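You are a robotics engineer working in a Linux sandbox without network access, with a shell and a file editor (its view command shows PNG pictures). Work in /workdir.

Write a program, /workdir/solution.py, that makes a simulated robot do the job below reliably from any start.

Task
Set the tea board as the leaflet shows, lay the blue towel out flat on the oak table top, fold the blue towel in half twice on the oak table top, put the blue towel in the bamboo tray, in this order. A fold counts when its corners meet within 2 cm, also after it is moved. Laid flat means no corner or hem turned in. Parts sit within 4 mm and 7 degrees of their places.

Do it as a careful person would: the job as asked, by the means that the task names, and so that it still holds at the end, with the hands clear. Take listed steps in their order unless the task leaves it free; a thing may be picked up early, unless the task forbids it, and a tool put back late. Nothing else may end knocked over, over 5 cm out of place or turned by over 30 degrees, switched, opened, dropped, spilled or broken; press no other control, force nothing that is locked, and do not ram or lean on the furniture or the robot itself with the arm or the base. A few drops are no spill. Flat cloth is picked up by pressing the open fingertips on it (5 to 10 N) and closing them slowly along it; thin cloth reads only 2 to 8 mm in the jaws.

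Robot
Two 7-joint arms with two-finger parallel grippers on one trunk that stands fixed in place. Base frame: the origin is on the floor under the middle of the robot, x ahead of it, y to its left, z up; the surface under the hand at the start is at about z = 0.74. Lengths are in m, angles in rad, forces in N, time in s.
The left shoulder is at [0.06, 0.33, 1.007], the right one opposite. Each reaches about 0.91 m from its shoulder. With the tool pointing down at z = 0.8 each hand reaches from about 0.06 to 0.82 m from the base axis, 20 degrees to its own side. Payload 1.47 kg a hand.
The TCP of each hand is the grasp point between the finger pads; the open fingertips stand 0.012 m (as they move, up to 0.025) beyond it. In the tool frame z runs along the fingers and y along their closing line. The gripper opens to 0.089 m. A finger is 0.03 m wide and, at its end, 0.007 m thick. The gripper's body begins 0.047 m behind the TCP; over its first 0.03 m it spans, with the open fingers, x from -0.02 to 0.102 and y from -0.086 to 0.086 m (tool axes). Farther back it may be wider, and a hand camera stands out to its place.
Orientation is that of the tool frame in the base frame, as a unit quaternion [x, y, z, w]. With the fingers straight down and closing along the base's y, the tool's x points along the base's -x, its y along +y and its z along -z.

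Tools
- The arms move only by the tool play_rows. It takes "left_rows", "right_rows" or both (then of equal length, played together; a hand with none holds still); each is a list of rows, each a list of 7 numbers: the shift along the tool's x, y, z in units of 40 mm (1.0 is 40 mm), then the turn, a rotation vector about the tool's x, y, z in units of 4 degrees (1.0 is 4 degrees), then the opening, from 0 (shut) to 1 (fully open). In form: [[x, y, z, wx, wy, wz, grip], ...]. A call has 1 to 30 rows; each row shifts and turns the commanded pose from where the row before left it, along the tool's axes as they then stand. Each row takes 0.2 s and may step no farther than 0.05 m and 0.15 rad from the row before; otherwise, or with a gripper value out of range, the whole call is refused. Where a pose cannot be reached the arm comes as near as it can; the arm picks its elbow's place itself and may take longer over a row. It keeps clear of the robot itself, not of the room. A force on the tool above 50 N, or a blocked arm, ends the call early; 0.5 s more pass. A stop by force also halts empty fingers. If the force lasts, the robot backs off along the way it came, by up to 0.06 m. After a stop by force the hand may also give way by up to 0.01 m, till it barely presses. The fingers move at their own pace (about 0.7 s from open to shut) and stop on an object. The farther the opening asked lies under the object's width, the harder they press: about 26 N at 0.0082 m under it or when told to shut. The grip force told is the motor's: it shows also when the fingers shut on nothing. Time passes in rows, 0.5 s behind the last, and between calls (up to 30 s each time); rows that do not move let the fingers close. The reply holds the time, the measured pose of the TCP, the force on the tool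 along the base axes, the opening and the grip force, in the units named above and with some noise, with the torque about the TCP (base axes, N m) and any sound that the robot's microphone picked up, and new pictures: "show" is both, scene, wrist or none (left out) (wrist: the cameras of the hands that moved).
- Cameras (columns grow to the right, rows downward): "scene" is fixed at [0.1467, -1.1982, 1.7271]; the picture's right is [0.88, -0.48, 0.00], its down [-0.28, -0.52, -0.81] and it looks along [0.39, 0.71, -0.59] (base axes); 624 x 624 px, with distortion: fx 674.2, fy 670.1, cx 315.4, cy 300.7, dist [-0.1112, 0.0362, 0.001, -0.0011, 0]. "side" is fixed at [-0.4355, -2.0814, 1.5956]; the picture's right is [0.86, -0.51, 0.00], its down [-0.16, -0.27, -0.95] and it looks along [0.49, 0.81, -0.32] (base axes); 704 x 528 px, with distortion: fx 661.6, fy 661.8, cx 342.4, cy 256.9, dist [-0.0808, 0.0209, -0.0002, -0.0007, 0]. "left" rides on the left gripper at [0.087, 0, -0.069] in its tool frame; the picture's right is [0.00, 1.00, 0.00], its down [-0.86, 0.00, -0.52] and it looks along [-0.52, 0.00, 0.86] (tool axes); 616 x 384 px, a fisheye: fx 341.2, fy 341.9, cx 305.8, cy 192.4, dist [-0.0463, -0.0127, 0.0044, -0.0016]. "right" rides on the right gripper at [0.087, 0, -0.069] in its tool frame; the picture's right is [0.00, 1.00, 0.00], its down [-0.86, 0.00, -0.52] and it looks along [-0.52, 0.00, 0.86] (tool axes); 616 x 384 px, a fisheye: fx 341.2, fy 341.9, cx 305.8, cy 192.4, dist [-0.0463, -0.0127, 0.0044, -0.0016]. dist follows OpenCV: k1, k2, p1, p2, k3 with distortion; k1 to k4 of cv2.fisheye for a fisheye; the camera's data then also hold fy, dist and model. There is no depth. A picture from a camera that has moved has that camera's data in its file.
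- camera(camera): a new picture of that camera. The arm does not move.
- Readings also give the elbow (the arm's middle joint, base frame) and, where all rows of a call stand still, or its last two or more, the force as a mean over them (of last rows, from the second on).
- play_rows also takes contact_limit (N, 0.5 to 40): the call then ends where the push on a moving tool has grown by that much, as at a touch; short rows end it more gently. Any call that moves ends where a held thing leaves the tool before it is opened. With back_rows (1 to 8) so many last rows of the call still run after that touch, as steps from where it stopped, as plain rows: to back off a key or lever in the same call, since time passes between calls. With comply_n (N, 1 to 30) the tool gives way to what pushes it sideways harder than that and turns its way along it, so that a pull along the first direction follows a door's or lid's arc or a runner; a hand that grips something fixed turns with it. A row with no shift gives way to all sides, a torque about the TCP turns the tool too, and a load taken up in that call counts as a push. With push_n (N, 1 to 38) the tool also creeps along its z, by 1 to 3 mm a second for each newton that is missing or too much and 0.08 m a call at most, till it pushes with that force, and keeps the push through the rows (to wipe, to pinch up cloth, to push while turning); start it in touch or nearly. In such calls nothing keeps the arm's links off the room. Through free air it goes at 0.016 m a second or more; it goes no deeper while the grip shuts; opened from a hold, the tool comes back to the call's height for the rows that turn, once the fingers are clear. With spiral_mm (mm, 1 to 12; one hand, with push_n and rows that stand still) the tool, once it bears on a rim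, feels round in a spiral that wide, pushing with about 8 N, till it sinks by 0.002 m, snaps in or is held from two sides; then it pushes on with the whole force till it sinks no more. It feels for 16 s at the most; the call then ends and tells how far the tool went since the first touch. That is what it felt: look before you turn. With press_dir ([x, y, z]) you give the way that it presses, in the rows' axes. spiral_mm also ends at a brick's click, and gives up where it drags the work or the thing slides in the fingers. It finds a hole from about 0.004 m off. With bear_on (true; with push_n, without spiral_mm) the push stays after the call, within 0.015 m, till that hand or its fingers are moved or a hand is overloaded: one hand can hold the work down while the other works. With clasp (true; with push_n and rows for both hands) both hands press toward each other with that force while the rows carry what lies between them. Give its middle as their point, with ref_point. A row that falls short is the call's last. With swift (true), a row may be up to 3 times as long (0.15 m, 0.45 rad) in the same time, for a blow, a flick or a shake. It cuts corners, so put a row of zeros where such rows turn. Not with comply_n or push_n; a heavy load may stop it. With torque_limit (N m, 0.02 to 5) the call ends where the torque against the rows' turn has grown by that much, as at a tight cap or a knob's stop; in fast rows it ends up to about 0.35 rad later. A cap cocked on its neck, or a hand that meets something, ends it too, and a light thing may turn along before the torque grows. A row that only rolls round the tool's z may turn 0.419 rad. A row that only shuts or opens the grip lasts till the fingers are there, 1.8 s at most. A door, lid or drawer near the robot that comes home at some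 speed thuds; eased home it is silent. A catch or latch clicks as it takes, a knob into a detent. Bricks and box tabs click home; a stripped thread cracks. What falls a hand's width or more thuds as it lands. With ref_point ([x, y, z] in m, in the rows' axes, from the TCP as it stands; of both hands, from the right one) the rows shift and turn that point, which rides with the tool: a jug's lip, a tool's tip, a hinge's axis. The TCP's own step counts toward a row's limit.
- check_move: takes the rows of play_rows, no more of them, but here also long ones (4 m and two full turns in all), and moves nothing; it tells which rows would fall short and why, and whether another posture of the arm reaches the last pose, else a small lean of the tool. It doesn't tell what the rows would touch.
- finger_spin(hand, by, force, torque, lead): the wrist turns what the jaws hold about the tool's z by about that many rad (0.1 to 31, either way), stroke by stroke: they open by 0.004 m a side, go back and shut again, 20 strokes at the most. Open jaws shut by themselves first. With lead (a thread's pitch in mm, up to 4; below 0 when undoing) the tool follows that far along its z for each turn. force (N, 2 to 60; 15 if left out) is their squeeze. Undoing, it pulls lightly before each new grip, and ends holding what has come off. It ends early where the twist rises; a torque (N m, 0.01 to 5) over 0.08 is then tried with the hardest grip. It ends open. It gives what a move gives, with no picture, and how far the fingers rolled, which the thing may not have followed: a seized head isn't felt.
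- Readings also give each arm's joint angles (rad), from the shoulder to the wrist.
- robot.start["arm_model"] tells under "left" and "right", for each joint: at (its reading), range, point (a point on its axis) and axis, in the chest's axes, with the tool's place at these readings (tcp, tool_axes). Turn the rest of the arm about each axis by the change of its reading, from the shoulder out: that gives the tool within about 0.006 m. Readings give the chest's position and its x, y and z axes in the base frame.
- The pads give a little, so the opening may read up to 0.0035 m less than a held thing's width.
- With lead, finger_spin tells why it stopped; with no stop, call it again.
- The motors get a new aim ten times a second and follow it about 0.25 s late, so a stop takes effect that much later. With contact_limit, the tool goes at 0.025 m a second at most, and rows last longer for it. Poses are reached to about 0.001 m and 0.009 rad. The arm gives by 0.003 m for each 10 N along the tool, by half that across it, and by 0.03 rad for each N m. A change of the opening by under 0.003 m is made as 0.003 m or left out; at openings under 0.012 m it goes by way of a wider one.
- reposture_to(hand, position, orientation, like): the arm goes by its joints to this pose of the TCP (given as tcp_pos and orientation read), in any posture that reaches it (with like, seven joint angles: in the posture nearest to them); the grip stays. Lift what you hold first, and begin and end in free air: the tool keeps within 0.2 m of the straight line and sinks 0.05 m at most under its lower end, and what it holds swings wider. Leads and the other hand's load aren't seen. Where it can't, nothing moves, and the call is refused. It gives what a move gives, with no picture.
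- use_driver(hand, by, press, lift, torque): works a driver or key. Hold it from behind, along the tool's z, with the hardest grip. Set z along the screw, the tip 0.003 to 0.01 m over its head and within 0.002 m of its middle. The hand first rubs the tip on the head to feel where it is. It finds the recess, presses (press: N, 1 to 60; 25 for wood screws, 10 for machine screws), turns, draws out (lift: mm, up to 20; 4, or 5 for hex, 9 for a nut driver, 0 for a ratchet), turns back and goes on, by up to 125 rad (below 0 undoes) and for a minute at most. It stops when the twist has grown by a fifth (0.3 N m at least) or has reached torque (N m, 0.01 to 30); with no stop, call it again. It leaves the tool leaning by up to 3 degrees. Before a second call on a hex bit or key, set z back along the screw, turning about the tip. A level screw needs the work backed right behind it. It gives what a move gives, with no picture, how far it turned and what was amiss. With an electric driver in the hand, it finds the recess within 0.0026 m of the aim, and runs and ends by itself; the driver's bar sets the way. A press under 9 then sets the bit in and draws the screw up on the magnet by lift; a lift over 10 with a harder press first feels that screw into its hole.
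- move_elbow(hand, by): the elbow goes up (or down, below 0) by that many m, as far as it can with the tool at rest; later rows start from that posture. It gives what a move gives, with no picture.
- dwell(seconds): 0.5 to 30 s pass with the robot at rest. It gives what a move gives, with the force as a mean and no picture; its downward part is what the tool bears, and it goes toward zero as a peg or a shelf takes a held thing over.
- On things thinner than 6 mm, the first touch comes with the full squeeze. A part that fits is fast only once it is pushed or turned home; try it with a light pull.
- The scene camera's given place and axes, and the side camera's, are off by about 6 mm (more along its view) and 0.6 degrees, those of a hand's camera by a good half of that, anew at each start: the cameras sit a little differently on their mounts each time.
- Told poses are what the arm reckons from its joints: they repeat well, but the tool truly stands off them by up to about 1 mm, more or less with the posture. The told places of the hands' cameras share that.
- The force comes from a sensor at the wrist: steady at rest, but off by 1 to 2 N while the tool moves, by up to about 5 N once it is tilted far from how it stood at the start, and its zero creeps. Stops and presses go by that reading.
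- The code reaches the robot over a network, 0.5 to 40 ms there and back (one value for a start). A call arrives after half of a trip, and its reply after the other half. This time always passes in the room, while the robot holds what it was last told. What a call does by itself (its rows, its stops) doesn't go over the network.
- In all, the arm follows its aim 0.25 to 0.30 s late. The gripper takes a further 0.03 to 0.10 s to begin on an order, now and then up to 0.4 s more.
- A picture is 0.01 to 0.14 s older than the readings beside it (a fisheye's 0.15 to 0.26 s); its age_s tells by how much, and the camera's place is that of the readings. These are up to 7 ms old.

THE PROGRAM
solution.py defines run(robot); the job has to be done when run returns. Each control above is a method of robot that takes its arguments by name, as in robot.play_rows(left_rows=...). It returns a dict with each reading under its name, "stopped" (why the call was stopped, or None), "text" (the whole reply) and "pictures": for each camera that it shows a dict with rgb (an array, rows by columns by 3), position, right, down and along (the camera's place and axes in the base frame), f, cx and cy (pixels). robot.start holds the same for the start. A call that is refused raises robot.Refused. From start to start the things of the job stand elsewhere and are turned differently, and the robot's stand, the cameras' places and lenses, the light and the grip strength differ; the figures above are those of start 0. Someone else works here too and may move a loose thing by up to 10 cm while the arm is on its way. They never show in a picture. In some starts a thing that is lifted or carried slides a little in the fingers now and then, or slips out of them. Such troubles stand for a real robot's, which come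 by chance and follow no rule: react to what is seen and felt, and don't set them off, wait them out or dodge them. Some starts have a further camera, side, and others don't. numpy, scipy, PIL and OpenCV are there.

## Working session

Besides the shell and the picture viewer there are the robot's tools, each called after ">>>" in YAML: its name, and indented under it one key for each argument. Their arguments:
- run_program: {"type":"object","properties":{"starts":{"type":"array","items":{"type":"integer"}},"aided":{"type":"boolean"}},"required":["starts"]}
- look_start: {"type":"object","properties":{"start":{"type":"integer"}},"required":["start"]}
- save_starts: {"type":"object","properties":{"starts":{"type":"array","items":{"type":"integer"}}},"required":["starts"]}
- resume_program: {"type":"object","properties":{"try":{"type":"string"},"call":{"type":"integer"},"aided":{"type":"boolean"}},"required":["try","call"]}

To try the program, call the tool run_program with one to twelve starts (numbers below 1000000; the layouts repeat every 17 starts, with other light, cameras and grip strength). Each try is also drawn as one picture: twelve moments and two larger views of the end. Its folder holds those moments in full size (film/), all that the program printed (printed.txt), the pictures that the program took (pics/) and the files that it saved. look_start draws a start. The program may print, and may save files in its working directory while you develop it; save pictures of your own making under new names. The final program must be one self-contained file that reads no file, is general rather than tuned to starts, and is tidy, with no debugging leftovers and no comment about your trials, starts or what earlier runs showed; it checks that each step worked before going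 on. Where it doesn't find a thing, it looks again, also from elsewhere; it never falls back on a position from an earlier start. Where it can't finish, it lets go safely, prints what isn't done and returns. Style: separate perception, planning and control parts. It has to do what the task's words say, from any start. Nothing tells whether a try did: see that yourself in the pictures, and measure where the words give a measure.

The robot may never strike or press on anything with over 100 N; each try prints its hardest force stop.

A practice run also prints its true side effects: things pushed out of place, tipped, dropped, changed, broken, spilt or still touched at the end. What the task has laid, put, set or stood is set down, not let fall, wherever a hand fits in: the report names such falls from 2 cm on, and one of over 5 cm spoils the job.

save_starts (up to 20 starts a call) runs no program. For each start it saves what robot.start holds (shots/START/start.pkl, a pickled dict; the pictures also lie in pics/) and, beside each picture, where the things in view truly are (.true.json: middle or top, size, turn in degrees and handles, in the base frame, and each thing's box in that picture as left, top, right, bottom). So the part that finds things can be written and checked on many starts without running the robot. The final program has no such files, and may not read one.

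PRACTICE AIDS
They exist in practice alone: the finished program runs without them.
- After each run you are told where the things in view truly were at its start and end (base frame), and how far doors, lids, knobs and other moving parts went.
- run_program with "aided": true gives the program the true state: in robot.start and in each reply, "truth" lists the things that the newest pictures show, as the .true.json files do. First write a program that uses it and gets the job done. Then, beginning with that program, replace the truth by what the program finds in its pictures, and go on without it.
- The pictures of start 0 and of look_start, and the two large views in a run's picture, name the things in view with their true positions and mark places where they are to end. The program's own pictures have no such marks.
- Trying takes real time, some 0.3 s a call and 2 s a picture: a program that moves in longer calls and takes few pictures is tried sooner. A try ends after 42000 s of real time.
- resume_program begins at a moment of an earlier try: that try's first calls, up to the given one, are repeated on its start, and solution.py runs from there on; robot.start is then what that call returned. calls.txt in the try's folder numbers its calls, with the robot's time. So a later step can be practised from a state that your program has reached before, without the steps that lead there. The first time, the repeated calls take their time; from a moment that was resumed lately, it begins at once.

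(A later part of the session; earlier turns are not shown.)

```bash
cd /workdir; cat parts/75_cloth_hands.py parts/80_towel.py
```

```text
# ---------------------------------------------------------------- control: hands on the towel

class ClothHands:
    """Pinches the towel with one hand or two, moves it by the fingertips and lets go of it."""

    EMPTY = 0.0007          # jaws that close to less than this hold nothing
    ONE_LAYER, TWO_LAYERS, FOUR_LAYERS = 0.0013, 0.0022, 0.003          # the least that they read
    ASIDE = 0.22            # how far outward a hand waits that has nothing to do

    def __init__(self, station):
        self.station, self.arms, self.z = station, station.arms, station.z
        self.hands = []

    def tips(self, hand):
        pose = self.arms.pose(hand)
        return pose.p + TIP * pose.axes[:, 2]

    def middle(self):
        return np.mean([self.tips(hand) for hand in self.hands], axis=0)

    def yaws(self):
        return {hand: self.arms.pose(hand).yaw for hand in SHOULDER}

    def holding(self):
        return [hand for hand in self.hands if self.arms.opening(hand) > self.EMPTY]

    def approach(self, grasp, shut=False):
        """Brings the hands over their holds; a hand that has none gets out of the way."""
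        poses = {hand: hold.pose(grasp.yaws[hand], self.z).shifted(0.07 * UP) for hand, hold in grasp.holds.items()}
        openings = {hand: 0.0 if shut else hold.opening for hand, hold in grasp.holds.items()}
        if len(poses) == 1:
            other = OTHER[next(iter(poses))]
            return self.station.travel({**poses, other: self.station.home(other, self.ASIDE)}, openings, rest=1, ceiling=0.15)
        across = poses["left"].p - poses["right"].p
        more = unit(across) * max(0.0, 0.26 - norm(across)) / 2 + 0.055 * UP
        wide = {"left": poses["left"].shifted(more), "right": poses["right"].shifted(more * [-1, -1, 1])}
        return self.station.travel(wide, openings, ceiling=0.15) and \
            self.arms.move({hand: [within_reach(hand, pose)] for hand, pose in poses.items()}, speed=0.15, rest=1)

    def touch_down(self, poses):
        """Lowers the hands to poses in which the fingertips would be on the table; False if something is in the way."""
        self.hands = list(poses)
        if not self.arms.move({hand: [pose.shifted(0.028 * UP)] for hand, pose in poses.items()}, speed=0.12):
            return False
        self.arms.move({hand: [pose.shifted(0.004 * UP)] for hand, pose in poses.items()}, speed=0.025, contact_limit=8)
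        return all(self.arms.pose(hand).p[2] < pose.p[2] + 0.018 for hand, pose in poses.items())

    def pinch(self, grasp):
        """Presses the open fingertips down and shuts them slowly; True if every hand has what it should."""
        if not self.touch_down({hand: hold.pose(grasp.yaws[hand], self.z) for hand, hold in grasp.holds.items()}):
            return False
        hold = max(grasp.holds.values(), key=lambda hold: hold.opening)
        self.arms.jaws(dict.fromkeys(self.hands, 0.0), rows=round(hold.opening / 0.0068), before=6, after=1, push_n=7)
        return all(self.ONE_LAYER < self.arms.opening(hand) < hold.thickest and self.tips(hand)[2] < self.z + 0.018
                   for hand in self.hands)

    def scoop(self, hand, flip):
        """Slips the lower finger under the end that rests on a wall, and shuts the upper one on it."""
        self.hands = [hand]
        poses, shut = flip.scoop_poses(self.z)
        return (self.arms.go(hand, poses[1], speed=0.08) and self.arms.go(hand, *poses[2:], speed=0.025, contact_limit=6)
                and self.arms.jaws({hand: 0.0}, rows=7, after=2, shifts={hand: shut.p - poses[-1].p})
                and self.arms.opening(hand) > self.TWO_LAYERS)

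    def nip(self, hand, stowing):
        """Feels for the table with the lower finger, and slides that under the nose while the jaws shut."""
        self.hands = [hand]
        first = stowing.pose(stowing.OPENING, self.z)
        if not self.arms.go(hand, first.shifted(0.008 * UP), speed=0.08):
            return False
        self.arms.go(hand, first.shifted(-0.003 * UP), speed=0.01, contact_limit=2.5)
        z = self.z + np.clip(self.arms.pose(hand).p[2] - first.p[2], -0.002, 0.0015) + 0.0006
        openings = [*np.linspace(stowing.OPENING, 0.0, 10), 0.0, 0.0]
        return (self.arms.glide(hand, [stowing.pose(opening, z) for opening in openings], openings)
                and self.arms.opening(hand) > self.FOUR_LAYERS)

    def smooth(self, grasp):
        """Presses the shut fingertips on the cloth and opens them, which draws out a crease."""
        (hand, hold), = grasp.holds.items()
        if self.touch_down({hand: replace(hold, opening=0.0).pose(grasp.yaws[hand], self.z)}):
            self.arms.jaws({hand: hold.opening}, rows=round(hold.opening / 0.008), before=3, after=1, push_n=5)
        self.lift_off()

    def carry(self, way, turns=None, leans=None, slack=0.0, speed=0.2, lowest=lambda hand: 0.0, **options):
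        """Takes the point between the fingertips along a way; turns and leans, if given, are the
        hands' at each stop. True if it got there with the cloth in all hands."""
        paths, way = {}, np.array(way)
        for hand in self.hands:
            offset, yaw = (self.tips(hand) - self.middle())[:2], self.arms.pose(hand).yaw
            places = at(way, way[:, 2].clip(self.z + lowest(hand)))
            paths[hand] = [fingertips_at(hand, place + at(turned(offset - slack / 2 * unit(offset), turn), 0.0), yaw + turn, lean)
                           for place, turn, lean in zip(places, turns or [0.0] * len(way), leans or [(0, 0)] * len(way))]
        return self.arms.move(paths, speed=speed, **options) and self.holding() == self.hands

    def stretch(self, most):
        """Draws the hands apart until the cloth is taut."""
        apart = norm(self.tips("left") - self.tips("right"))
        if apart < most - 0.004:
            self.carry([self.middle()], slack=apart - most, speed=0.014, contact_limit=2.5)

    def hang(self, lay, turn, speed):
        """Lifts the cloth and turns it on the way to the start of the lay."""
        start, first = self.middle(), lay.track()[0] + self.z * UP
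        high = at(lay.middle if lay.length > 0.75 * SIDE else start, first[2])
        rise = [start + 0.04 * UP, at((2 * start + high) / 3, self.z + 0.62 * (high[2] - self.z)), high]
        shares = (0.25, 0.5, 0.75, 1.0)
        return self.carry(rise + [high + share * (first - high) for share in shares],
                          [0, 0, 0] + [share * turn for share in shares], [(0, 0)] * 3 + [share * lay.leans()[0] for share in shares],
                          slack=0.003, speed=speed, rest=2)

    def lay_down(self, lay, speed):
        return self.carry(lay.track() + self.z * UP, leans=lay.leans(), slack=0.004, speed=speed, lowest=lay.lowest, rest=1)

    def tip_over(self, way):
        """Lets go of an edge that was dragged along a way, and flattens it where it was held."""
        if not self.carry([at(self.middle()[:2] + 0.005 * heading(way), self.z + 0.006)], speed=0.03):
            return False
        poses = {hand: self.arms.pose(hand).shifted((self.z - self.tips(hand)[2]) * UP) for hand in self.hands}
        self.arms.jaws(dict.fromkeys(self.hands, 0.03), rows=2)
        self.across(poses, way, (0.0, 0.028), (0.018, 0.028), speed=0.1)
        self.across(poses, way, (0.018, 0.028), openings=dict.fromkeys(self.hands, 0.0), rest=1)
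        self.seen("released")
        if self.holding():
            return False
        self.flatten(poses, way)
        return True

    def smooth_hem(self, grasp):
        (hand, hold), = grasp.holds.items()
        poses, self.hands = {hand: fingertips_at(hand, at(hold.point, self.z), grasp.yaws[hand])}, [hand]
        self.across(poses, hold.way + math.pi, (0.018, 0.028), speed=0.1)
        self.flatten(poses, hold.way + math.pi)

    def flatten(self, poses, way):
        """An edge that was pinched stands curled, and would be tucked under if pressed as it is.
        So the shut fingertips tip it inward first, and then draw it flat along a way."""
        self.across(poses, way, (0.017, 0.021), (-0.01, 0.006), speed=0.035, rest=1)
        self.arms.jaws(dict.fromkeys(self.hands, 0.0), rows=4, before=3, push_n=4,
                       shifts={hand: 0.022 * closing_line(pose, way) for hand, pose in poses.items()})
        self.lift_off()
        self.seen("flat")

    def across(self, poses, way, *stops, **options):
        """Moves the hands across an edge, through stops that lie out from the poses and over them."""
        self.arms.move({hand: [pose.shifted(out * closing_line(pose, way) + height * UP) for out, height in stops]
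                        for hand, pose in poses.items()}, **options)

    def seen(self, tag):
        pass

    def lift_off(self):
        self.arms.move({hand: [self.arms.pose(hand).shifted(0.06 * UP)] for hand in self.hands}, speed=0.1)

    def turn_over(self, flip):
        poses = [tips_pose(place + self.z * UP, flip.yaw, lean) for place, lean in zip(*flip.arc())]
        return self.arms.go(self.hands[0], *poses, speed=0.1, rest=1) and self.holding() == self.hands

    def draw(self, stowing):
        return self.arms.go(self.hands[0], *stowing.poses(self.z), speed=0.08, rest=1) and self.holding() == self.hands

    def set_down(self, place):
        """Brings held cloth down on the table as it comes, as near to a place as the arms allow."""
        for share in (1.0, 0.5, 0.0):
            here = self.middle()
            over = here + share * (at(place, min(here[2], self.z + 0.22)) - here)
            if here[2] > self.z + 0.035 and self.holding():
                self.hands = self.holding()
                self.carry([over, at(over, self.z + 0.025)], speed=0.12)

    def let_go(self, way=None, back=0.03):
        """Opens the jaws and lifts them, drawing them some way back off the cloth."""
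        away = np.zeros(2) if way is None else back * heading(way)
        self.arms.jaws(dict.fromkeys(self.hands, 0.05 if way is None else 0.01 + 0.6 * back), rows=2)
        poses = {hand: self.arms.pose(hand) for hand in self.hands}
        self.arms.move({hand: [fingertips_at(hand, self.tips(hand) + by, pose.yaw, pose.lean)
                               for by in (at(away, 0.02), at(1.15 * away, 0.07))]
                        for hand, pose in poses.items()}, speed=0.1)
        self.hands = []

# ---------------------------------------------------------------- the job: the towel

class Towel:
    """Spreads the towel, folds it twice and lays it in the tray. The right hand does the looking."""

    LOOKOUTS = ((0.42, 0.16), (0.4, -0.2), (0.3, 0.2), (0.55, 0.1), (0.45, -0.45))
    PATIENCE = 70           # how often the towel is taken up before it is folded as it lies
    STROKES = 5             # at most, after each lay

    def __init__(self, station, tea):
        self.station, self.arms, self.tea, self.z = station, station.arms, tea, station.z
        self.hands = ClothHands(station)
        self.cloth = self.tray = self.around = None
        self.place = tea.towel[:, :2].mean(0) if len(tea.towel) else np.array(self.LOOKOUTS[0])
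        self.barred = []            # hands and the places that they have failed to get to
        self.folder = "left"        # the hand that makes the second fold
        self.fold = 0.0             # the way that the last fold faces
        self.open_side = 0.0        # and the way that the towel's own corners lie in the folded towel
        self.curled = None          # the way that the hem faces that was held last
        self.takes = self.misses = 0

    def run(self):
        self.look()
        while True:
            self.spread()
            if self.fold_once() and self.fold_again() and self.stow():
                return
            if self.takes >= self.PATIENCE:
                raise Unfinished("the towel is not folded in the tray")
            self.loosen()

    def leeway(self, least):
        """What the checks let pass; it doubles over the last third of the patience."""
        return least * np.interp(self.takes / self.PATIENCE, (0.67, 1.0), (1.0, 2.0))

    # -- looking

    def view_of(self, place):
        """A picture from high over a place, with the left hand out of it."""
        out = place - SHOULDER["right"][:2]
        slope = 1.6 * max(0.0, norm(out) - 0.72)
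        pose = looking_at(at(place - 0.07 * unit(out), self.z), 0.45, angle_of(out) - math.pi, 0.6 + slope)
        aside = np.array([0.36, np.clip(place[1] + 0.36, 0.45, 0.65), self.z + 0.28])
        self.station.travel({"right": pose, "left": Pose(aside, allowed_yaw("left", aside, self.arms.pose("left").yaw))},
                            {"right": MAX_OPENING}, rest=2, ceiling=0.15)
        view = self.station.view("right")
        self.station.table.add(view, self.z)
        return view

    def find_tray(self):
        for place in ([] if self.tray is None else [self.tray.middle]) + [np.array(place) for place in self.LOOKOUTS]:
            found = find_tray(self.view_of(place), self.z)
            if found:
                self.tray = found
                return
        raise Unfinished("the tray was not found")

    def look(self, height=0.0):
        """Finds the towel, whose edges are at some height; the tray and the free room are brought up to date as well."""
        lookouts = iter(self.LOOKOUTS)
        for _ in range(len(self.LOOKOUTS) + 3):
            view = self.view_of(self.place)
            cloth = Cloth(view, self.z + height, self.place)
            moved, self.place = norm(cloth.middle - self.place), cloth.middle
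            if cloth.whole or (cloth.found and moved < 0.02):
                break
            if not cloth.found:
                self.place = np.array(next(lookouts, self.LOOKOUTS[0]))
        if not cloth.found:
            raise Unfinished("the towel was not found")
        fit = self.tray and fit_tray(view, self.tray, self.z)
        if not fit or fit.quality < 0.6 or norm(fit.middle - self.tray.middle) > 0.008:
            self.tray = find_tray(view, self.z) or self.tray
        if self.tray is None:
            self.find_tray()
        self.station.table.add_under(cloth.grid[cloth.mask][::5])
        self.tea.towel = np.zeros((0, 3))
        self.cloth = cloth
        self.around = Surroundings(self.station.table, self.tea.board, self.tray, self.tea.clutter(), self.z, self.barred)

    def still_there(self, hand, point):
        """Whether a hand, over a point, sees the towel where it was. Only the right camera's seat is known well."""
        radius, leeway = (0.14, 0.008) if self.cloth.frame and self.cloth.area > 0.4 * SIDE ** 2 else (0.06, 0.018)
        moved = self.cloth.moved(self.station.view(hand), point, radius, self.z)
        print("    moved", hand, round(moved * 1000, 1), round(leeway * 1000))
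        return moved < max(leeway, 0.014 * (hand == "left")) + 0.003 * self.misses

    # -- handling

    def take(self, grasp):
        """Pinches the towel; if that fails, looks at it again."""
        self.takes += 1
        if not self.hands.approach(grasp):
            self.barred += [(hand, hold.point) for hand, hold in grasp.holds.items()]
        elif self.still_there(max(grasp.holds), grasp.holds[max(grasp.holds)].point):
            if self.hands.pinch(grasp):
                self.misses, self.barred = 0, []
                return True
            self.hands.let_go()
        self.misses += 1
        self.look()
        return False

    def hang_and_lay(self, grasp, lay, speed):
        """Lays the held towel down, still holding it. True if it went as planned."""
        hands = self.hands
        if not hands.hang(lay, grasp.turn, speed):
            return False
        if len(hands.hands) == 2:
            hands.stretch(SIDE - 0.02)
        return hands.holding() == hands.hands and hands.lay_down(lay, speed)

    def put_down(self, lay):
        """Lets go of the towel, after bringing it down on the table if it is not there yet."""
        hands = self.hands
        if len(hands.holding()) == 1 < len(hands.hands):
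            hands.hands = hands.holding()
            empty = OTHER[hands.hands[0]]
            self.station.travel({empty: self.station.home(empty, hands.ASIDE)})
            if hands.middle()[2] > self.z + 0.2:
                lay = plan_tip_lay(self.around, hands.hands[0]) or lay
                hands.lay_down(lay, 0.2)
        hands.set_down(lay.middle)
        self.place = lay.middle
        hands.let_go(lay.way)

    def lay_anew(self, *planners):
        """Hangs the towel up and lays it down as the first planner that finds a way says."""
        depth = 0.036 + 0.012 * (self.misses % 3)
        plan = next(filter(None, (planner(self.cloth, self.around, self.hands.yaws(), depth) for planner in planners)), None)
        if plan is None:
            raise Unfinished("the towel lies where it cannot be taken")
        grasp, lay = plan
        if not self.take(grasp):
            return False
        self.place, self.curled = lay.middle, lay.way
        self.open_side += 2.0
        if not (self.hang_and_lay(grasp, lay, speed=0.2) and self.hands.tip_over(lay.way)):
            self.put_down(lay)
        self.look()
        return True

    def smooth(self, leeway, done):
        """Makes one stroke, as that may shift the towel; False if there is none left to make."""
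        strokes = [(self.hands.smooth_hem, stroke) for stroke in hem_strokes(self.cloth, self.curled, leeway)] if self.curled is not None else []
        strokes += [(self.hands.smooth, stroke) for stroke in corner_strokes(self.cloth.frame, leeway)]
        for make, stroke in strokes:
            fresh = all(make != other or norm(stroke.point - self.cloth.middle - place) > 0.03 for other, place in done)
            grasp = fresh and plan_stroke(stroke, self.around, self.hands.yaws())
            if grasp and self.hands.approach(grasp, shut=True):
                done.append((make, stroke.point - self.cloth.middle))
                make(grasp)
                self.look()
                return True
        return False

    # -- the steps

    def spread(self):
        """Lays the towel anew until it lies open, then smooths it. Where that gets no further,
        it is turned over, which shows what is tucked under, or hung from one tip."""
        best, stalled, strokes = 0.0, 0, []
        while not self.cloth.is_flat(self.leeway(0.0075)):
            cloth = self.cloth
            if cloth.is_open(0.026) and len(strokes) < self.STROKES and self.smooth(self.leeway(0.0075), strokes):
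                continue
            if self.takes >= self.PATIENCE:
                raise Unfinished("the towel did not come flat")
            if not self.misses:
                stalled = 0 if cloth.area > best + 0.004 else stalled + 1
                best = max(best, cloth.area)
            planners = [partial(plan_two_hand_spread, turn_over=stalled == 3), plan_one_hand_spread,
                        partial(plan_unfold, self.open_side)]
            if stalled >= np.interp(cloth.area / SIDE ** 2, (0.7, 0.9), (2, 6)) or self.misses >= 3:
                planners.insert(0, planners[1 if cloth.area > 0.55 * SIDE ** 2 or self.takes % 2 else 2])
                best, stalled = 0.0, 0
            if self.lay_anew(*planners):
                strokes = []

    def loosen(self):
        """Undoes a fold that is not good enough, or moves an open towel that could not be folded where it lay."""
        unfold = partial(plan_unfold, self.open_side)
        for _ in range(3):
            if self.lay_anew(plan_two_hand_spread if self.cloth.is_open() else unfold, plan_one_hand_spread, unfold):
                return

    def fold_once(self):
        for _ in range(3):
            plan = self.cloth.is_open() and plan_first_fold(self.cloth, self.around, self.hands.yaws())
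            if plan and self.take(plan[0]):
                grasp, lay = plan
                done = self.hang_and_lay(grasp, lay, speed=0.11)
                self.put_down(lay)
                self.folder, self.fold, self.open_side = lay.rim_hand(), lay.way, lay.way + math.pi
                self.look(0.002)
                return done and self.is_folded(SIDE, SIDE / 2, 0.012)
        return False

    def fold_again(self):
        hands, hand = self.hands, self.folder
        for _ in range(3):
            flip = self.is_folded(SIDE, SIDE / 2, 0.014) and plan_second_fold(self.cloth, hand, self.around)
            if not flip:
                return False
            if self.come_to_scoop(hand, flip):
                if hands.scoop(hand, flip):
                    done = hands.turn_over(flip)
                    hands.set_down(flip.places((SIDE / 4 - flip.far, 0.0))[0, :2])
                    self.place = self.cloth.middle - SIDE / 4 * heading(flip.way)
                    hands.let_go(flip.way + math.pi)
                    self.fold, self.open_side = flip.way, angle_of(-heading(flip.way) - heading(self.fold))
                    self.look(0.006)
                    return done and self.is_folded(SIDE / 2, SIDE / 2, 0.011)
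                if hands.holding():
                    hands.carry([hands.middle() + at(0.018 * heading(flip.way), 0.0)], leans=[self.arms.pose(hand).lean], speed=0.05)
                hands.let_go(flip.way)
            self.look(0.002)
        return False

    def come_to_scoop(self, hand, flip):
        """Brings a hand over the tray. True if the towel is still where it was then."""
        over, other = flip.scoop_poses(self.z)[0][0], OTHER[hand]
        return (self.station.travel({hand: over}, {hand: flip.OPENING}, rest=1, ceiling=0.15)
                and self.cloth.moved(self.station.view("right"), flip.foot, 0.1, self.z) < 0.006
                and self.station.travel({other: self.station.home(other, self.hands.ASIDE)}))

    def stow(self):
        hands, hand = self.hands, self.folder
        for _ in range(3):
            stowing = self.is_folded(SIDE / 2, SIDE / 2, 0.014) and plan_stowing(self.cloth, hand, self.fold, self.around)
            if not stowing:
                return False
            over = {hand: stowing.pose(stowing.OPENING, self.z).shifted(0.06 * UP), OTHER[hand]: self.station.home(OTHER[hand], hands.ASIDE)}
            if self.station.travel(over, {hand: stowing.OPENING}, rest=1, ceiling=0.15) and self.still_there(hand, stowing.nose):
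                if hands.nip(hand, stowing):
                    done = hands.draw(stowing)
                    hands.let_go(stowing.wall.way, 0.012)
                    self.place, self.open_side = self.tray.middle, self.open_side + stowing.turn()
                    self.look(TRAY_FLOOR + 0.006)
                    return done and self.is_folded(SIDE / 2, SIDE / 2, 0.011) and self.tray.beyond(self.cloth.outline).max() < 0
                hands.let_go(stowing.way)
            self.look(0.006)
        return False

    def is_folded(self, length, width, leeway):
        return self.cloth.misfit(length, width) < self.leeway(leeway)
```

```bash
cd /workdir; cat parts/26_cloth_sight.py parts/50_control.py parts/60_station.py
```

```text
# ---------------------------------------------------------------- perception: the towel

SIDE = 0.295
CHECK = SIDE / 6            # from one stripe to the next


@dataclass
class Corner:
    """Where two straight stretches of the outline meet; sides are their ways from there."""
    index: int
    point: np.ndarray
    sides: np.ndarray
    missing: float          # how far the cloth stays short of the point
    chance: float           # that it is one of the towel's own four


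@dataclass
class Frame:
    """The four straight edges of a spread or folded towel. Corners go counterclockwise; gaps tell
    how far the cloth stays short of each, and ragged how far the outline strays from the edges."""
    corners: np.ndarray
    gaps: np.ndarray
    ragged: float

    @property
    def sides(self):
        return np.linalg.norm(np.roll(self.corners, -1, 0) - self.corners, axis=1)

    def facing(self, way):
        """The edge that faces a way best; an edge has the number of its first corner."""
        edges = np.roll(self.corners, -1, 0) - self.corners
        return int(np.argmax(edges @ left_of(heading(way)) / self.sides))

    def between(self, edge, share):
        """The ends of a line from an edge to the opposite one, at a share of that edge's length."""
        a, b, c, d = np.roll(self.corners, -edge, 0)
        return a + share * (b - a), d + share * (c - d)


class Cloth:
    """The towel as one picture shows it, mapped onto the plane of the table."""

    STEP = 0.0015
    PACE = 0.002            # between the points of the outline

    def __init__(self, view, z, near):
        self.view, self.low = view, np.asarray(near[:2]) - 0.36
        self.grid = plane_grid(self.low, self.low + 0.72, self.STEP)
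        self.tones, self.seen = view.sample(at(self.grid, z + 0.002))
        blue = ndimage.binary_opening(self.seen & (self.tones[..., 2] < -0.6), np.ones((2, 2)))
        pale = self.seen & (self.tones[..., 2] < -0.25) & (ndimage.distance_transform_edt(~blue) * self.STEP < 0.012)
        self.mask = ndimage.binary_fill_holes(biggest_patch(ndimage.binary_opening(pale, np.ones((3, 3)))))
        self.area = self.mask.sum() * self.STEP ** 2
        self.found = self.area > 0.003
        self.whole = self.found and bool(self.seen[ndimage.binary_dilation(self.mask, np.ones((5, 5)))].all())
        self.middle = self.grid[self.mask].mean(0) if self.found else np.asarray(near[:2])
        if self.found:
            self.red = self.tones[..., 0] + self.tones[..., 1]
            inside = ndimage.distance_transform_edt(self.mask) * self.STEP > 0.0095
            self.slopes = [ndimage.gaussian_filter(self.red, 1.0, order=order) * inside for order in ((1, 0), (0, 1))]
            self.outline = self._outline()
            self.along = self._chords(-7, 7)
            self.inward = turned(self.along, math.pi / 2)
            self.hem, self.level = self._look_inward()
            self.corners = self._corners()
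            self.frame = self._frame()

    def at(self, image, points):
        cells = (np.asarray(points) - self.low) / self.STEP
        return ndimage.map_coordinates(image, np.moveaxis(cells, -1, 0), order=1, mode="nearest")

    def stretch(self, first, last):
        """The indices of the outline from first to last, counterclockwise."""
        return np.arange(first, first + (last - first) % len(self.outline) + 1) % len(self.outline)

    def bends(self, reach):
        """How far the outline turns to the left at each point, judged over reach points to either side."""
        before, after = self._chords(-reach, 0), self._chords(0, reach)
        return wrap(np.arctan2(after[:, 1], after[:, 0]) - np.arctan2(before[:, 1], before[:, 0]))

    def _chords(self, first, last):
        chords = np.roll(self.outline, -last, 0) - np.roll(self.outline, -first, 0)
        return chords / np.maximum(np.linalg.norm(chords, axis=1, keepdims=True), 1e-9)

    def _outline(self):
        """Evenly spaced points round the cloth, counterclockwise."""
        line = max(cv2.findContours(self.mask.astype(np.uint8), cv2.RETR_EXTERNAL, cv2.CHAIN_APPROX_NONE)[0], key=len)
        line = ndimage.gaussian_filter1d(self.low + line[:, 0, ::-1] * self.STEP, 1.0, axis=0, mode="wrap")
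        line = np.vstack([line, line[:1]])
        run = np.append(0, np.cumsum(np.linalg.norm(np.diff(line, axis=0), axis=1)))
        marks = np.arange(0, run[-1], self.PACE)
        return np.stack([np.interp(marks, run, line[:, k]) for k in (0, 1)], -1)

    def _look_inward(self):
        """How much each point of the outline looks like a hem, and how level the cloth lies there.

        The stripes meet a hem squarely and keep a check's width from it; at a fold they don't.
        Level cloth is of a deeper blue than sloping cloth.
        """
        points = self.outline[:, None] + np.linspace(0.011, 0.034, 9)[:, None] * self.inward[:, None]
        across = sum(self.at(slope, points) * self.inward[:, k:k + 1] for k, slope in enumerate(self.slopes))
        crossings = ndimage.uniform_filter1d((across ** 2).mean(1), 21, mode="wrap")
        depth = ndimage.minimum_filter(ndimage.uniform_filter(self.tones[..., 1] + self.tones[..., 2], 3), 5)
        deepest = np.percentile(depth[self.mask], 10)
        level = np.clip(1 - (self.at(depth, points) - deepest) / 0.35, 0, 1).mean(1)
        return 1 / (1 + (crossings / 0.002) ** 2), ndimage.uniform_filter1d(level, 15, mode="wrap")

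    def _corners(self):
        bends, count, corners = self.bends(16), len(self.outline), []
        for i in np.flatnonzero((bends == ndimage.maximum_filter1d(bends, 25, mode="wrap")) & (bends > 0.95)):
            arms = [self.outline[(i + sign * np.arange(6, 23)) % count] for sign in (1, -1)]
            sides = np.array([unit(arm[-5:].mean(0) - arm[:5].mean(0)) for arm in arms])
            angle = math.atan2(sides[1] @ left_of(sides[0]), sides[0] @ sides[1])
            if 0.4 < angle < 2.2:
                first, second = arms[0].mean(0), arms[1].mean(0)
                point = first + sides[0] * np.linalg.solve(sides.T, second - first)[0]
                missing = np.linalg.norm(self.outline - point, axis=1).min()
                corners.append(Corner(int(i), point, sides, missing, self._chance(point, sides, angle, missing)))
        return corners

    def _chance(self, point, sides, angle, missing):
        """The towel's own corners are square and sharp, stick far out, and are plain blue up to
        the first stripe."""
        patch = point + plane_grid((0, 0), (0.057, 0.057), 0.002) @ sides
        red = self.at(self.red, patch)
        stripe = max(line[21:28].max() - line[6:17].max() for line in (red[:, 5:17].mean(1), red[5:17].mean(0)))
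        pattern = np.hypot(*(self.at(slope, patch[5:16, 5:16]) for slope in self.slopes)).mean()
        out = norm(point - self.middle) / np.linalg.norm(self.outline - self.middle, axis=1).max()
        odds = (2.3 * stripe - 1.3 * math.log(pattern + 0.005) - 190 * missing - 2.1 * abs(angle - math.pi / 2)
                + 3.9 * out - 6.8)
        return 1 / (1 + math.exp(-odds))

    def _frame(self):
        """None, unless the cloth is roughly a rectangle."""
        box = cv2.boxPoints(cv2.minAreaRect((self.outline * 1000).astype(np.float32))).astype(float) / 1000
        box = box if (box[2] - box[1]) @ left_of(box[1] - box[0]) > 0 else box[::-1]
        if self.area < 0.8 * norm(box[1] - box[0]) * norm(box[2] - box[1]):
            return None
        normals, offsets = [], []
        for a, b in zip(box, np.roll(box, -1, 0)):
            inward = left_of(unit(b - a))
            on_edge = (abs((self.outline - (a + b) / 2) @ unit(b - a)) < 0.38 * norm(b - a)) & (self.inward @ inward > 0.6)
            if on_edge.sum() < 10:
                return None
            line = cv2.fitLine(self.outline[on_edge].astype(np.float32), cv2.DIST_L1, 0, 1e-4, 1e-3).ravel().astype(float)
            normals.append(left_of(line[:2]) * np.sign(left_of(line[:2]) @ inward))
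            offsets.append(normals[-1] @ line[2:])
        corners = np.array([np.linalg.solve([normals[i - 1], normals[i]], [offsets[i - 1], offsets[i]]) for i in range(4)])
        gaps = np.linalg.norm(self.outline[:, None] - corners, axis=-1).min(0)
        return Frame(corners, gaps, float(abs((self.outline @ np.transpose(normals) - offsets).min(1)).max()))

    def halfway(self, first, last):
        """The middle of the cloth itself between points on opposite hems. It lies at the edge
        of the middle stripe, on the side of the hem that has a stripe of its own."""
        way, middle = unit(last - first), (first + last) / 2
        band = np.linspace(-0.018, 0.018, 19)[:, None] * left_of(way)
        shifts = np.arange(-0.02, 0.0201, 0.0005)
        teeth = shifts[:, None] + CHECK * np.arange(-1, 2)
        stripes = np.median(self.at(self.red, middle + teeth[..., None, None] * way + band), -1).sum(1)
        stripe = shifts[np.argmax(ndimage.gaussian_filter1d(stripes, 5.0, mode="nearest"))]
        blueness = self.tones[..., 0] - self.tones[..., 2]
        rim = np.arange(0.0, 0.0101, 0.001)[:, None, None] * way
        pale = [np.median(self.at(blueness, end + inward * rim + band), -1).max() for end, inward in ((first, 1), (last, -1))]
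        return middle + (stripe + 0.003 * np.sign(pale[1] - pale[0])) * way

    def is_open(self, ragged=0.017):
        """Whether it lies in one layer, but for creases and curled corners."""
        return bool(self.whole and self.frame and self.area > 0.925 * SIDE ** 2 and self.frame.sides.min() > SIDE - 0.026
                    and self.frame.ragged < ragged)

    def is_flat(self, leeway=0.0075):
        return (self.is_open() and self.area > 0.97 * SIDE ** 2 and self.frame.sides.min() > SIDE - 1.5 * leeway
                and max(self.frame.ragged, self.frame.gaps.max()) < leeway)

    def misfit(self, length, width):
        """How far it is from a rectangle of that size. A layer that is out of line adds to the size."""
        if not (self.whole and self.frame):
            return math.inf
        sides = self.frame.sides
        return max(self.frame.ragged / 2, min(abs(sides - np.roll([length, width] * 2, shift)).max() for shift in (0, 1)))

    def moved(self, view, place, radius, z):
        """How far the outline round a place lies from where a closer view shows it."""
        near = np.linalg.norm(self.outline - place, axis=1) < radius
        offsets = np.arange(-0.02, 0.0201, 0.001)
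        tones, seen = view.sample(at(self.outline[near, None] + offsets[:, None] * self.inward[near, None], z + 0.002))
        wrong = np.sum(((tones[..., 2] < -0.25) != (offsets > 0)) & seen, 1)[seen.mean(1) > 0.7] * 0.001
        return float(np.percentile(wrong, 65)) if len(wrong) else 0.0

# ---------------------------------------------------------------- control

class Arms:
    """Turns poses into rows, and keeps the newest readings."""

    ROW_TIME = 0.2
    ROW_TURN = 0.145

    def __init__(self, robot):
        self.robot = robot
        self.reading = robot.start
        self.yaw = {"left": 0.0, "right": 0.0}
        self.grip = {hand: min(1.0, self.opening(hand) / MAX_OPENING) for hand in self.yaw}

    def pose(self, hand):
        axes = Rotation.from_quat(self.reading[hand + "_orientation"]).as_matrix()
        return Pose.from_axes(self.reading[hand + "_tcp_pos"], axes, self.yaw[hand])

    def opening(self, hand):
        return self.reading[hand + "_opening"]

    def force(self, hand):
        return np.array(self.reading[hand + "_force"])

    def move(self, paths, speed=0.22, openings=None, rest=0, **options):
        """Takes the hands through their waypoints together; True if nothing stopped them."""
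        tracks = {hand: [self.pose(hand)] for hand in paths}
        for goals in zip(*paths.values()):
            legs = [(tracks[hand][-1], goal) for hand, goal in zip(paths, goals)]
            count = max(self._rows_needed(a, b, speed) for a, b in legs)
            for hand, (a, b) in zip(paths, legs):
                tracks[hand] += [a.toward(b, (i + 1) / count) for i in range(count)]
        for hand, width in (openings or {}).items():
            self.grip[hand] = float(np.clip(width / MAX_OPENING, 0, 1))
        tracks = {hand: track + track[-1:] * rest for hand, track in tracks.items()}
        grips = {hand: [self.grip[hand]] * (len(track) - 1) for hand, track in tracks.items()}
        return self.play(tracks, grips, **options)

    def go(self, hand, *waypoints, opening=None, **options):
        openings = None if opening is None else {hand: opening}
        return self.move({hand: waypoints}, openings=openings, **options)

    def jaws(self, openings, rows=1, before=0, after=0, shifts=None, **options):
        """Changes the openings evenly over some rows, while the hands rest or move by their shifts."""
        tracks, grips = {}, {}
        for hand, width in openings.items():
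            first, last = self.grip[hand], float(np.clip(width / MAX_OPENING, 0, 1))
            shares = np.clip(np.arange(-before, rows + after + 1) / rows, 0, 1)
            grips[hand] = [float(np.clip(first + share * (last - first), 0, 1)) for share in shares[1:]]
            tracks[hand] = [self.pose(hand).shifted(share * (shifts[hand] if shifts else 0.0)) for share in shares]
            self.grip[hand] = last
        return self.play(tracks, grips, **options)

    def glide(self, hand, poses, openings):
        """Goes through poses that are a row apart, with an opening for each."""
        grips = [float(width / MAX_OPENING) for width in openings]
        self.grip[hand] = grips[-1]
        return self.play({hand: [self.pose(hand), *poses]}, {hand: grips})

    def play(self, tracks, grips, **options):
        """Plays tracks of poses. Where an arm falls short, it tries again with its elbow raised."""
        done, total, setbacks = 0, len(next(iter(grips.values()))), 0
        while done < total:
            end = min(done + 30, total)
            rows = {hand + "_rows": [self._row(a, b, grip) for a, b, grip in
                                     zip(track[done:end], track[done + 1:], grips[hand][done:])]
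                    for hand, track in tracks.items()}
            unhindered = self._call(self.robot.play_rows, **rows, **options)
            reached = {hand: self._follow(hand, track, done, end) for hand, track in tracks.items()}
            if not unhindered:
                return False
            short = [hand for hand in tracks if hand + " hand out of reach" in self.reading["text"]]
            if short:
                setbacks += 1
                if setbacks > 2:
                    return False
                for hand in short:
                    self.raise_elbow(hand, 0.0)
                end = min(min(reached.values()), total - 1)
                if not self._rejoin({hand: track[end] for hand, track in tracks.items()}):
                    return False
            done = end
        return True

    def raise_elbow(self, hand, leeway=0.13):
        """Turning the hand makes the elbow drift sideways and down; this brings it back."""
        if abs(self.elbow_outward(hand)) > leeway:
            self._call(self.robot.move_elbow, hand=hand, by=0.25)

    def elbow_outward(self, hand):
        """How far the elbow is beside the line from the shoulder to the wrist, away from the trunk."""
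        pose = self.pose(hand)
        wrist = pose.p - 0.247 * pose.axes[:, 2] - SHOULDER[hand]
        elbow = np.array(self.reading[hand + "_elbow"]) - SHOULDER[hand]
        return math.copysign(1, SHOULDER[hand][1]) * elbow[:2] @ left_of(unit(wrist[:2]))

    def wound_up(self, hand):
        return max(abs(angle) for angle in self.reading[hand + "_joint angles"][0:5:2]) > 2.2

    def reposture(self, hand, pose, swing=0.0):
        """Goes to a pose in free air by the joints, into an easy posture."""
        arrived = self._call(self.robot.reposture_to, hand=hand, position=pose.p.tolist(),
                             orientation=Rotation.from_matrix(pose.axes).as_quat().tolist(), like=easy_posture(hand, pose, swing))
        if arrived:
            self.yaw[hand] = pose.yaw
        return arrived

    def _call(self, control, **arguments):
        """True if a call ran to its end. One that is refused may have been broken off, so the readings are renewed."""
        try:
            self.reading = control(**arguments)
        except self.robot.Refused:
            self.reading = self.robot.dwell(seconds=0.5)
            return False
        return not self.reading["stopped"]

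    def _follow(self, hand, track, first, last):
        """The index of the pose that the hand has come to; it also tells the yaw's whole turns."""
        here = self.pose(hand)
        index = min(range(last, first - 1, -1),
                    key=lambda i: norm(track[i].p - here.p) + 0.1 * abs(wrap(track[i].yaw - here.yaw)))
        self.yaw[hand] = track[index].yaw
        return index

    def _rejoin(self, poses):
        rows = {}
        for hand, goal in poses.items():
            steps = [self.pose(hand).toward(goal, t) for t in np.linspace(0, 1, 5)]
            rows[hand + "_rows"] = [self._row(a, b, self.grip[hand]) for a, b in zip(steps, steps[1:])]
        return self._call(self.robot.play_rows, **rows) and "out of reach" not in self.reading["text"]

    def _rows_needed(self, a, b, speed):
        turn = abs(b.yaw - a.yaw) + norm(b.lean - a.lean)
        return max(1, math.ceil(norm(b.p - a.p) / (speed * self.ROW_TIME) - 0.02), math.ceil(turn / self.ROW_TURN))

    @staticmethod
    def _row(a, b, grip):
        shift = a.axes.T @ (b.p - a.p) / 0.04
        turn = Rotation.from_matrix(a.axes.T @ b.axes).as_rotvec() / math.radians(4)
        return [float(v) for v in (*shift, *turn, grip)]


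# ---------------------------------------------------------------- the robot at its table

class Unfinished(Exception):
    """A step that could not be done."""


class Station:
    """The arms, their cameras and what is known of the table."""

    TRAVEL = 0.2            # height over the table at which an empty hand is above everything

    def __init__(self, robot):
        self.robot = robot
        self.arms = Arms(robot)
        self.mounts = {"left": np.zeros(6), "right": np.zeros(6)}
        self.z = 0.74
        self.table = TableMap()

    def view(self, hand):
        picture = self.robot.camera(camera=hand)["pictures"][hand]
        return View(picture, self.arms.pose(hand), self.arms.opening(hand), self.mounts[hand])

    def travel(self, poses, openings=None, rest=0, ceiling=None):
        """Moves empty hands to poses, by way of a height that clears the things on the table."""
        level = self.z + (ceiling or self.TRAVEL)
        for hand in filter(self.arms.wound_up, poses):
            self.unwind(hand)
        for _ in range(2):
            starts = {hand: self.arms.pose(hand) for hand in poses}
            far = any(norm((pose.p - starts[hand].p)[:2]) > 0.02 or abs(pose.yaw - starts[hand].yaw) > 0.2
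                      for hand, pose in poses.items())
            stops = [stop for stop in (starts, poses) if far and min(pose.p[2] for pose in stop.values()) < level - 0.005]
            ways = {hand: [stop[hand].at_height(max(level, stop[hand].p[2])) for stop in stops] + [pose]
                    for hand, pose in poses.items()}
            ways = {hand: [within_reach(hand, pose) for pose in way] for hand, way in ways.items()}
            if self.arms.move(ways, speed=0.24, openings=openings, rest=rest):
                for hand in poses:
                    self.arms.raise_elbow(hand)
                return True
            for hand in poses:
                self.unwind(hand)
        return False

    def unwind(self, hand):
        """Draws an empty hand back into free air and gives its arm an easy posture there."""
        here, home = self.arms.pose(hand), self.home(hand)
        level, out = max(here.p[2], self.z + self.TRAVEL), (here.p - SHOULDER[hand])[:2]
        if not self.arms.go(hand, within_reach(hand, here.at_height(level))) and norm(out) < 0.36:
            roomier = Pose(at(SHOULDER[hand][:2] + 0.36 * unit(out), self.arms.pose(hand).p[2] + 0.02), home.yaw)
            if self.arms.go(hand, roomier, speed=0.025, contact_limit=4):
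                self.arms.go(hand, roomier.at_height(level))
        self.arms.go(hand, replace(self.arms.pose(hand), p=(here.p + home.p) / 2).at_height(home.p[2]))
        self.arms.reposture(hand, home)

    def swing_elbow_out(self, hand):
        """Close to its shoulder, a hand only gets down to the table with the elbow away from the trunk."""
        here = self.arms.pose(hand)
        if norm((here.p - SHOULDER[hand])[:2]) < NEAREST and self.arms.elbow_outward(hand) < 0.02:
            high = here.at_height(self.z + self.TRAVEL)
            if self.arms.go(hand, high) and self.arms.reposture(hand, high, swing=0.45):
                self.arms.go(hand, here, rest=2)

    def home(self, hand, aside=0.0):
        place = np.array([0.36, SHOULDER[hand][1] + math.copysign(aside, SHOULDER[hand][1]), self.z + 0.3])
        return Pose(place, allowed_yaw(hand, place, self.arms.pose(hand).yaw))

    def look_from(self, hand, pose, opening=None, ceiling=None):
        self.travel({hand: pose}, None if opening is None else {hand: opening}, rest=2, ceiling=ceiling)
        return self.view(hand)
```

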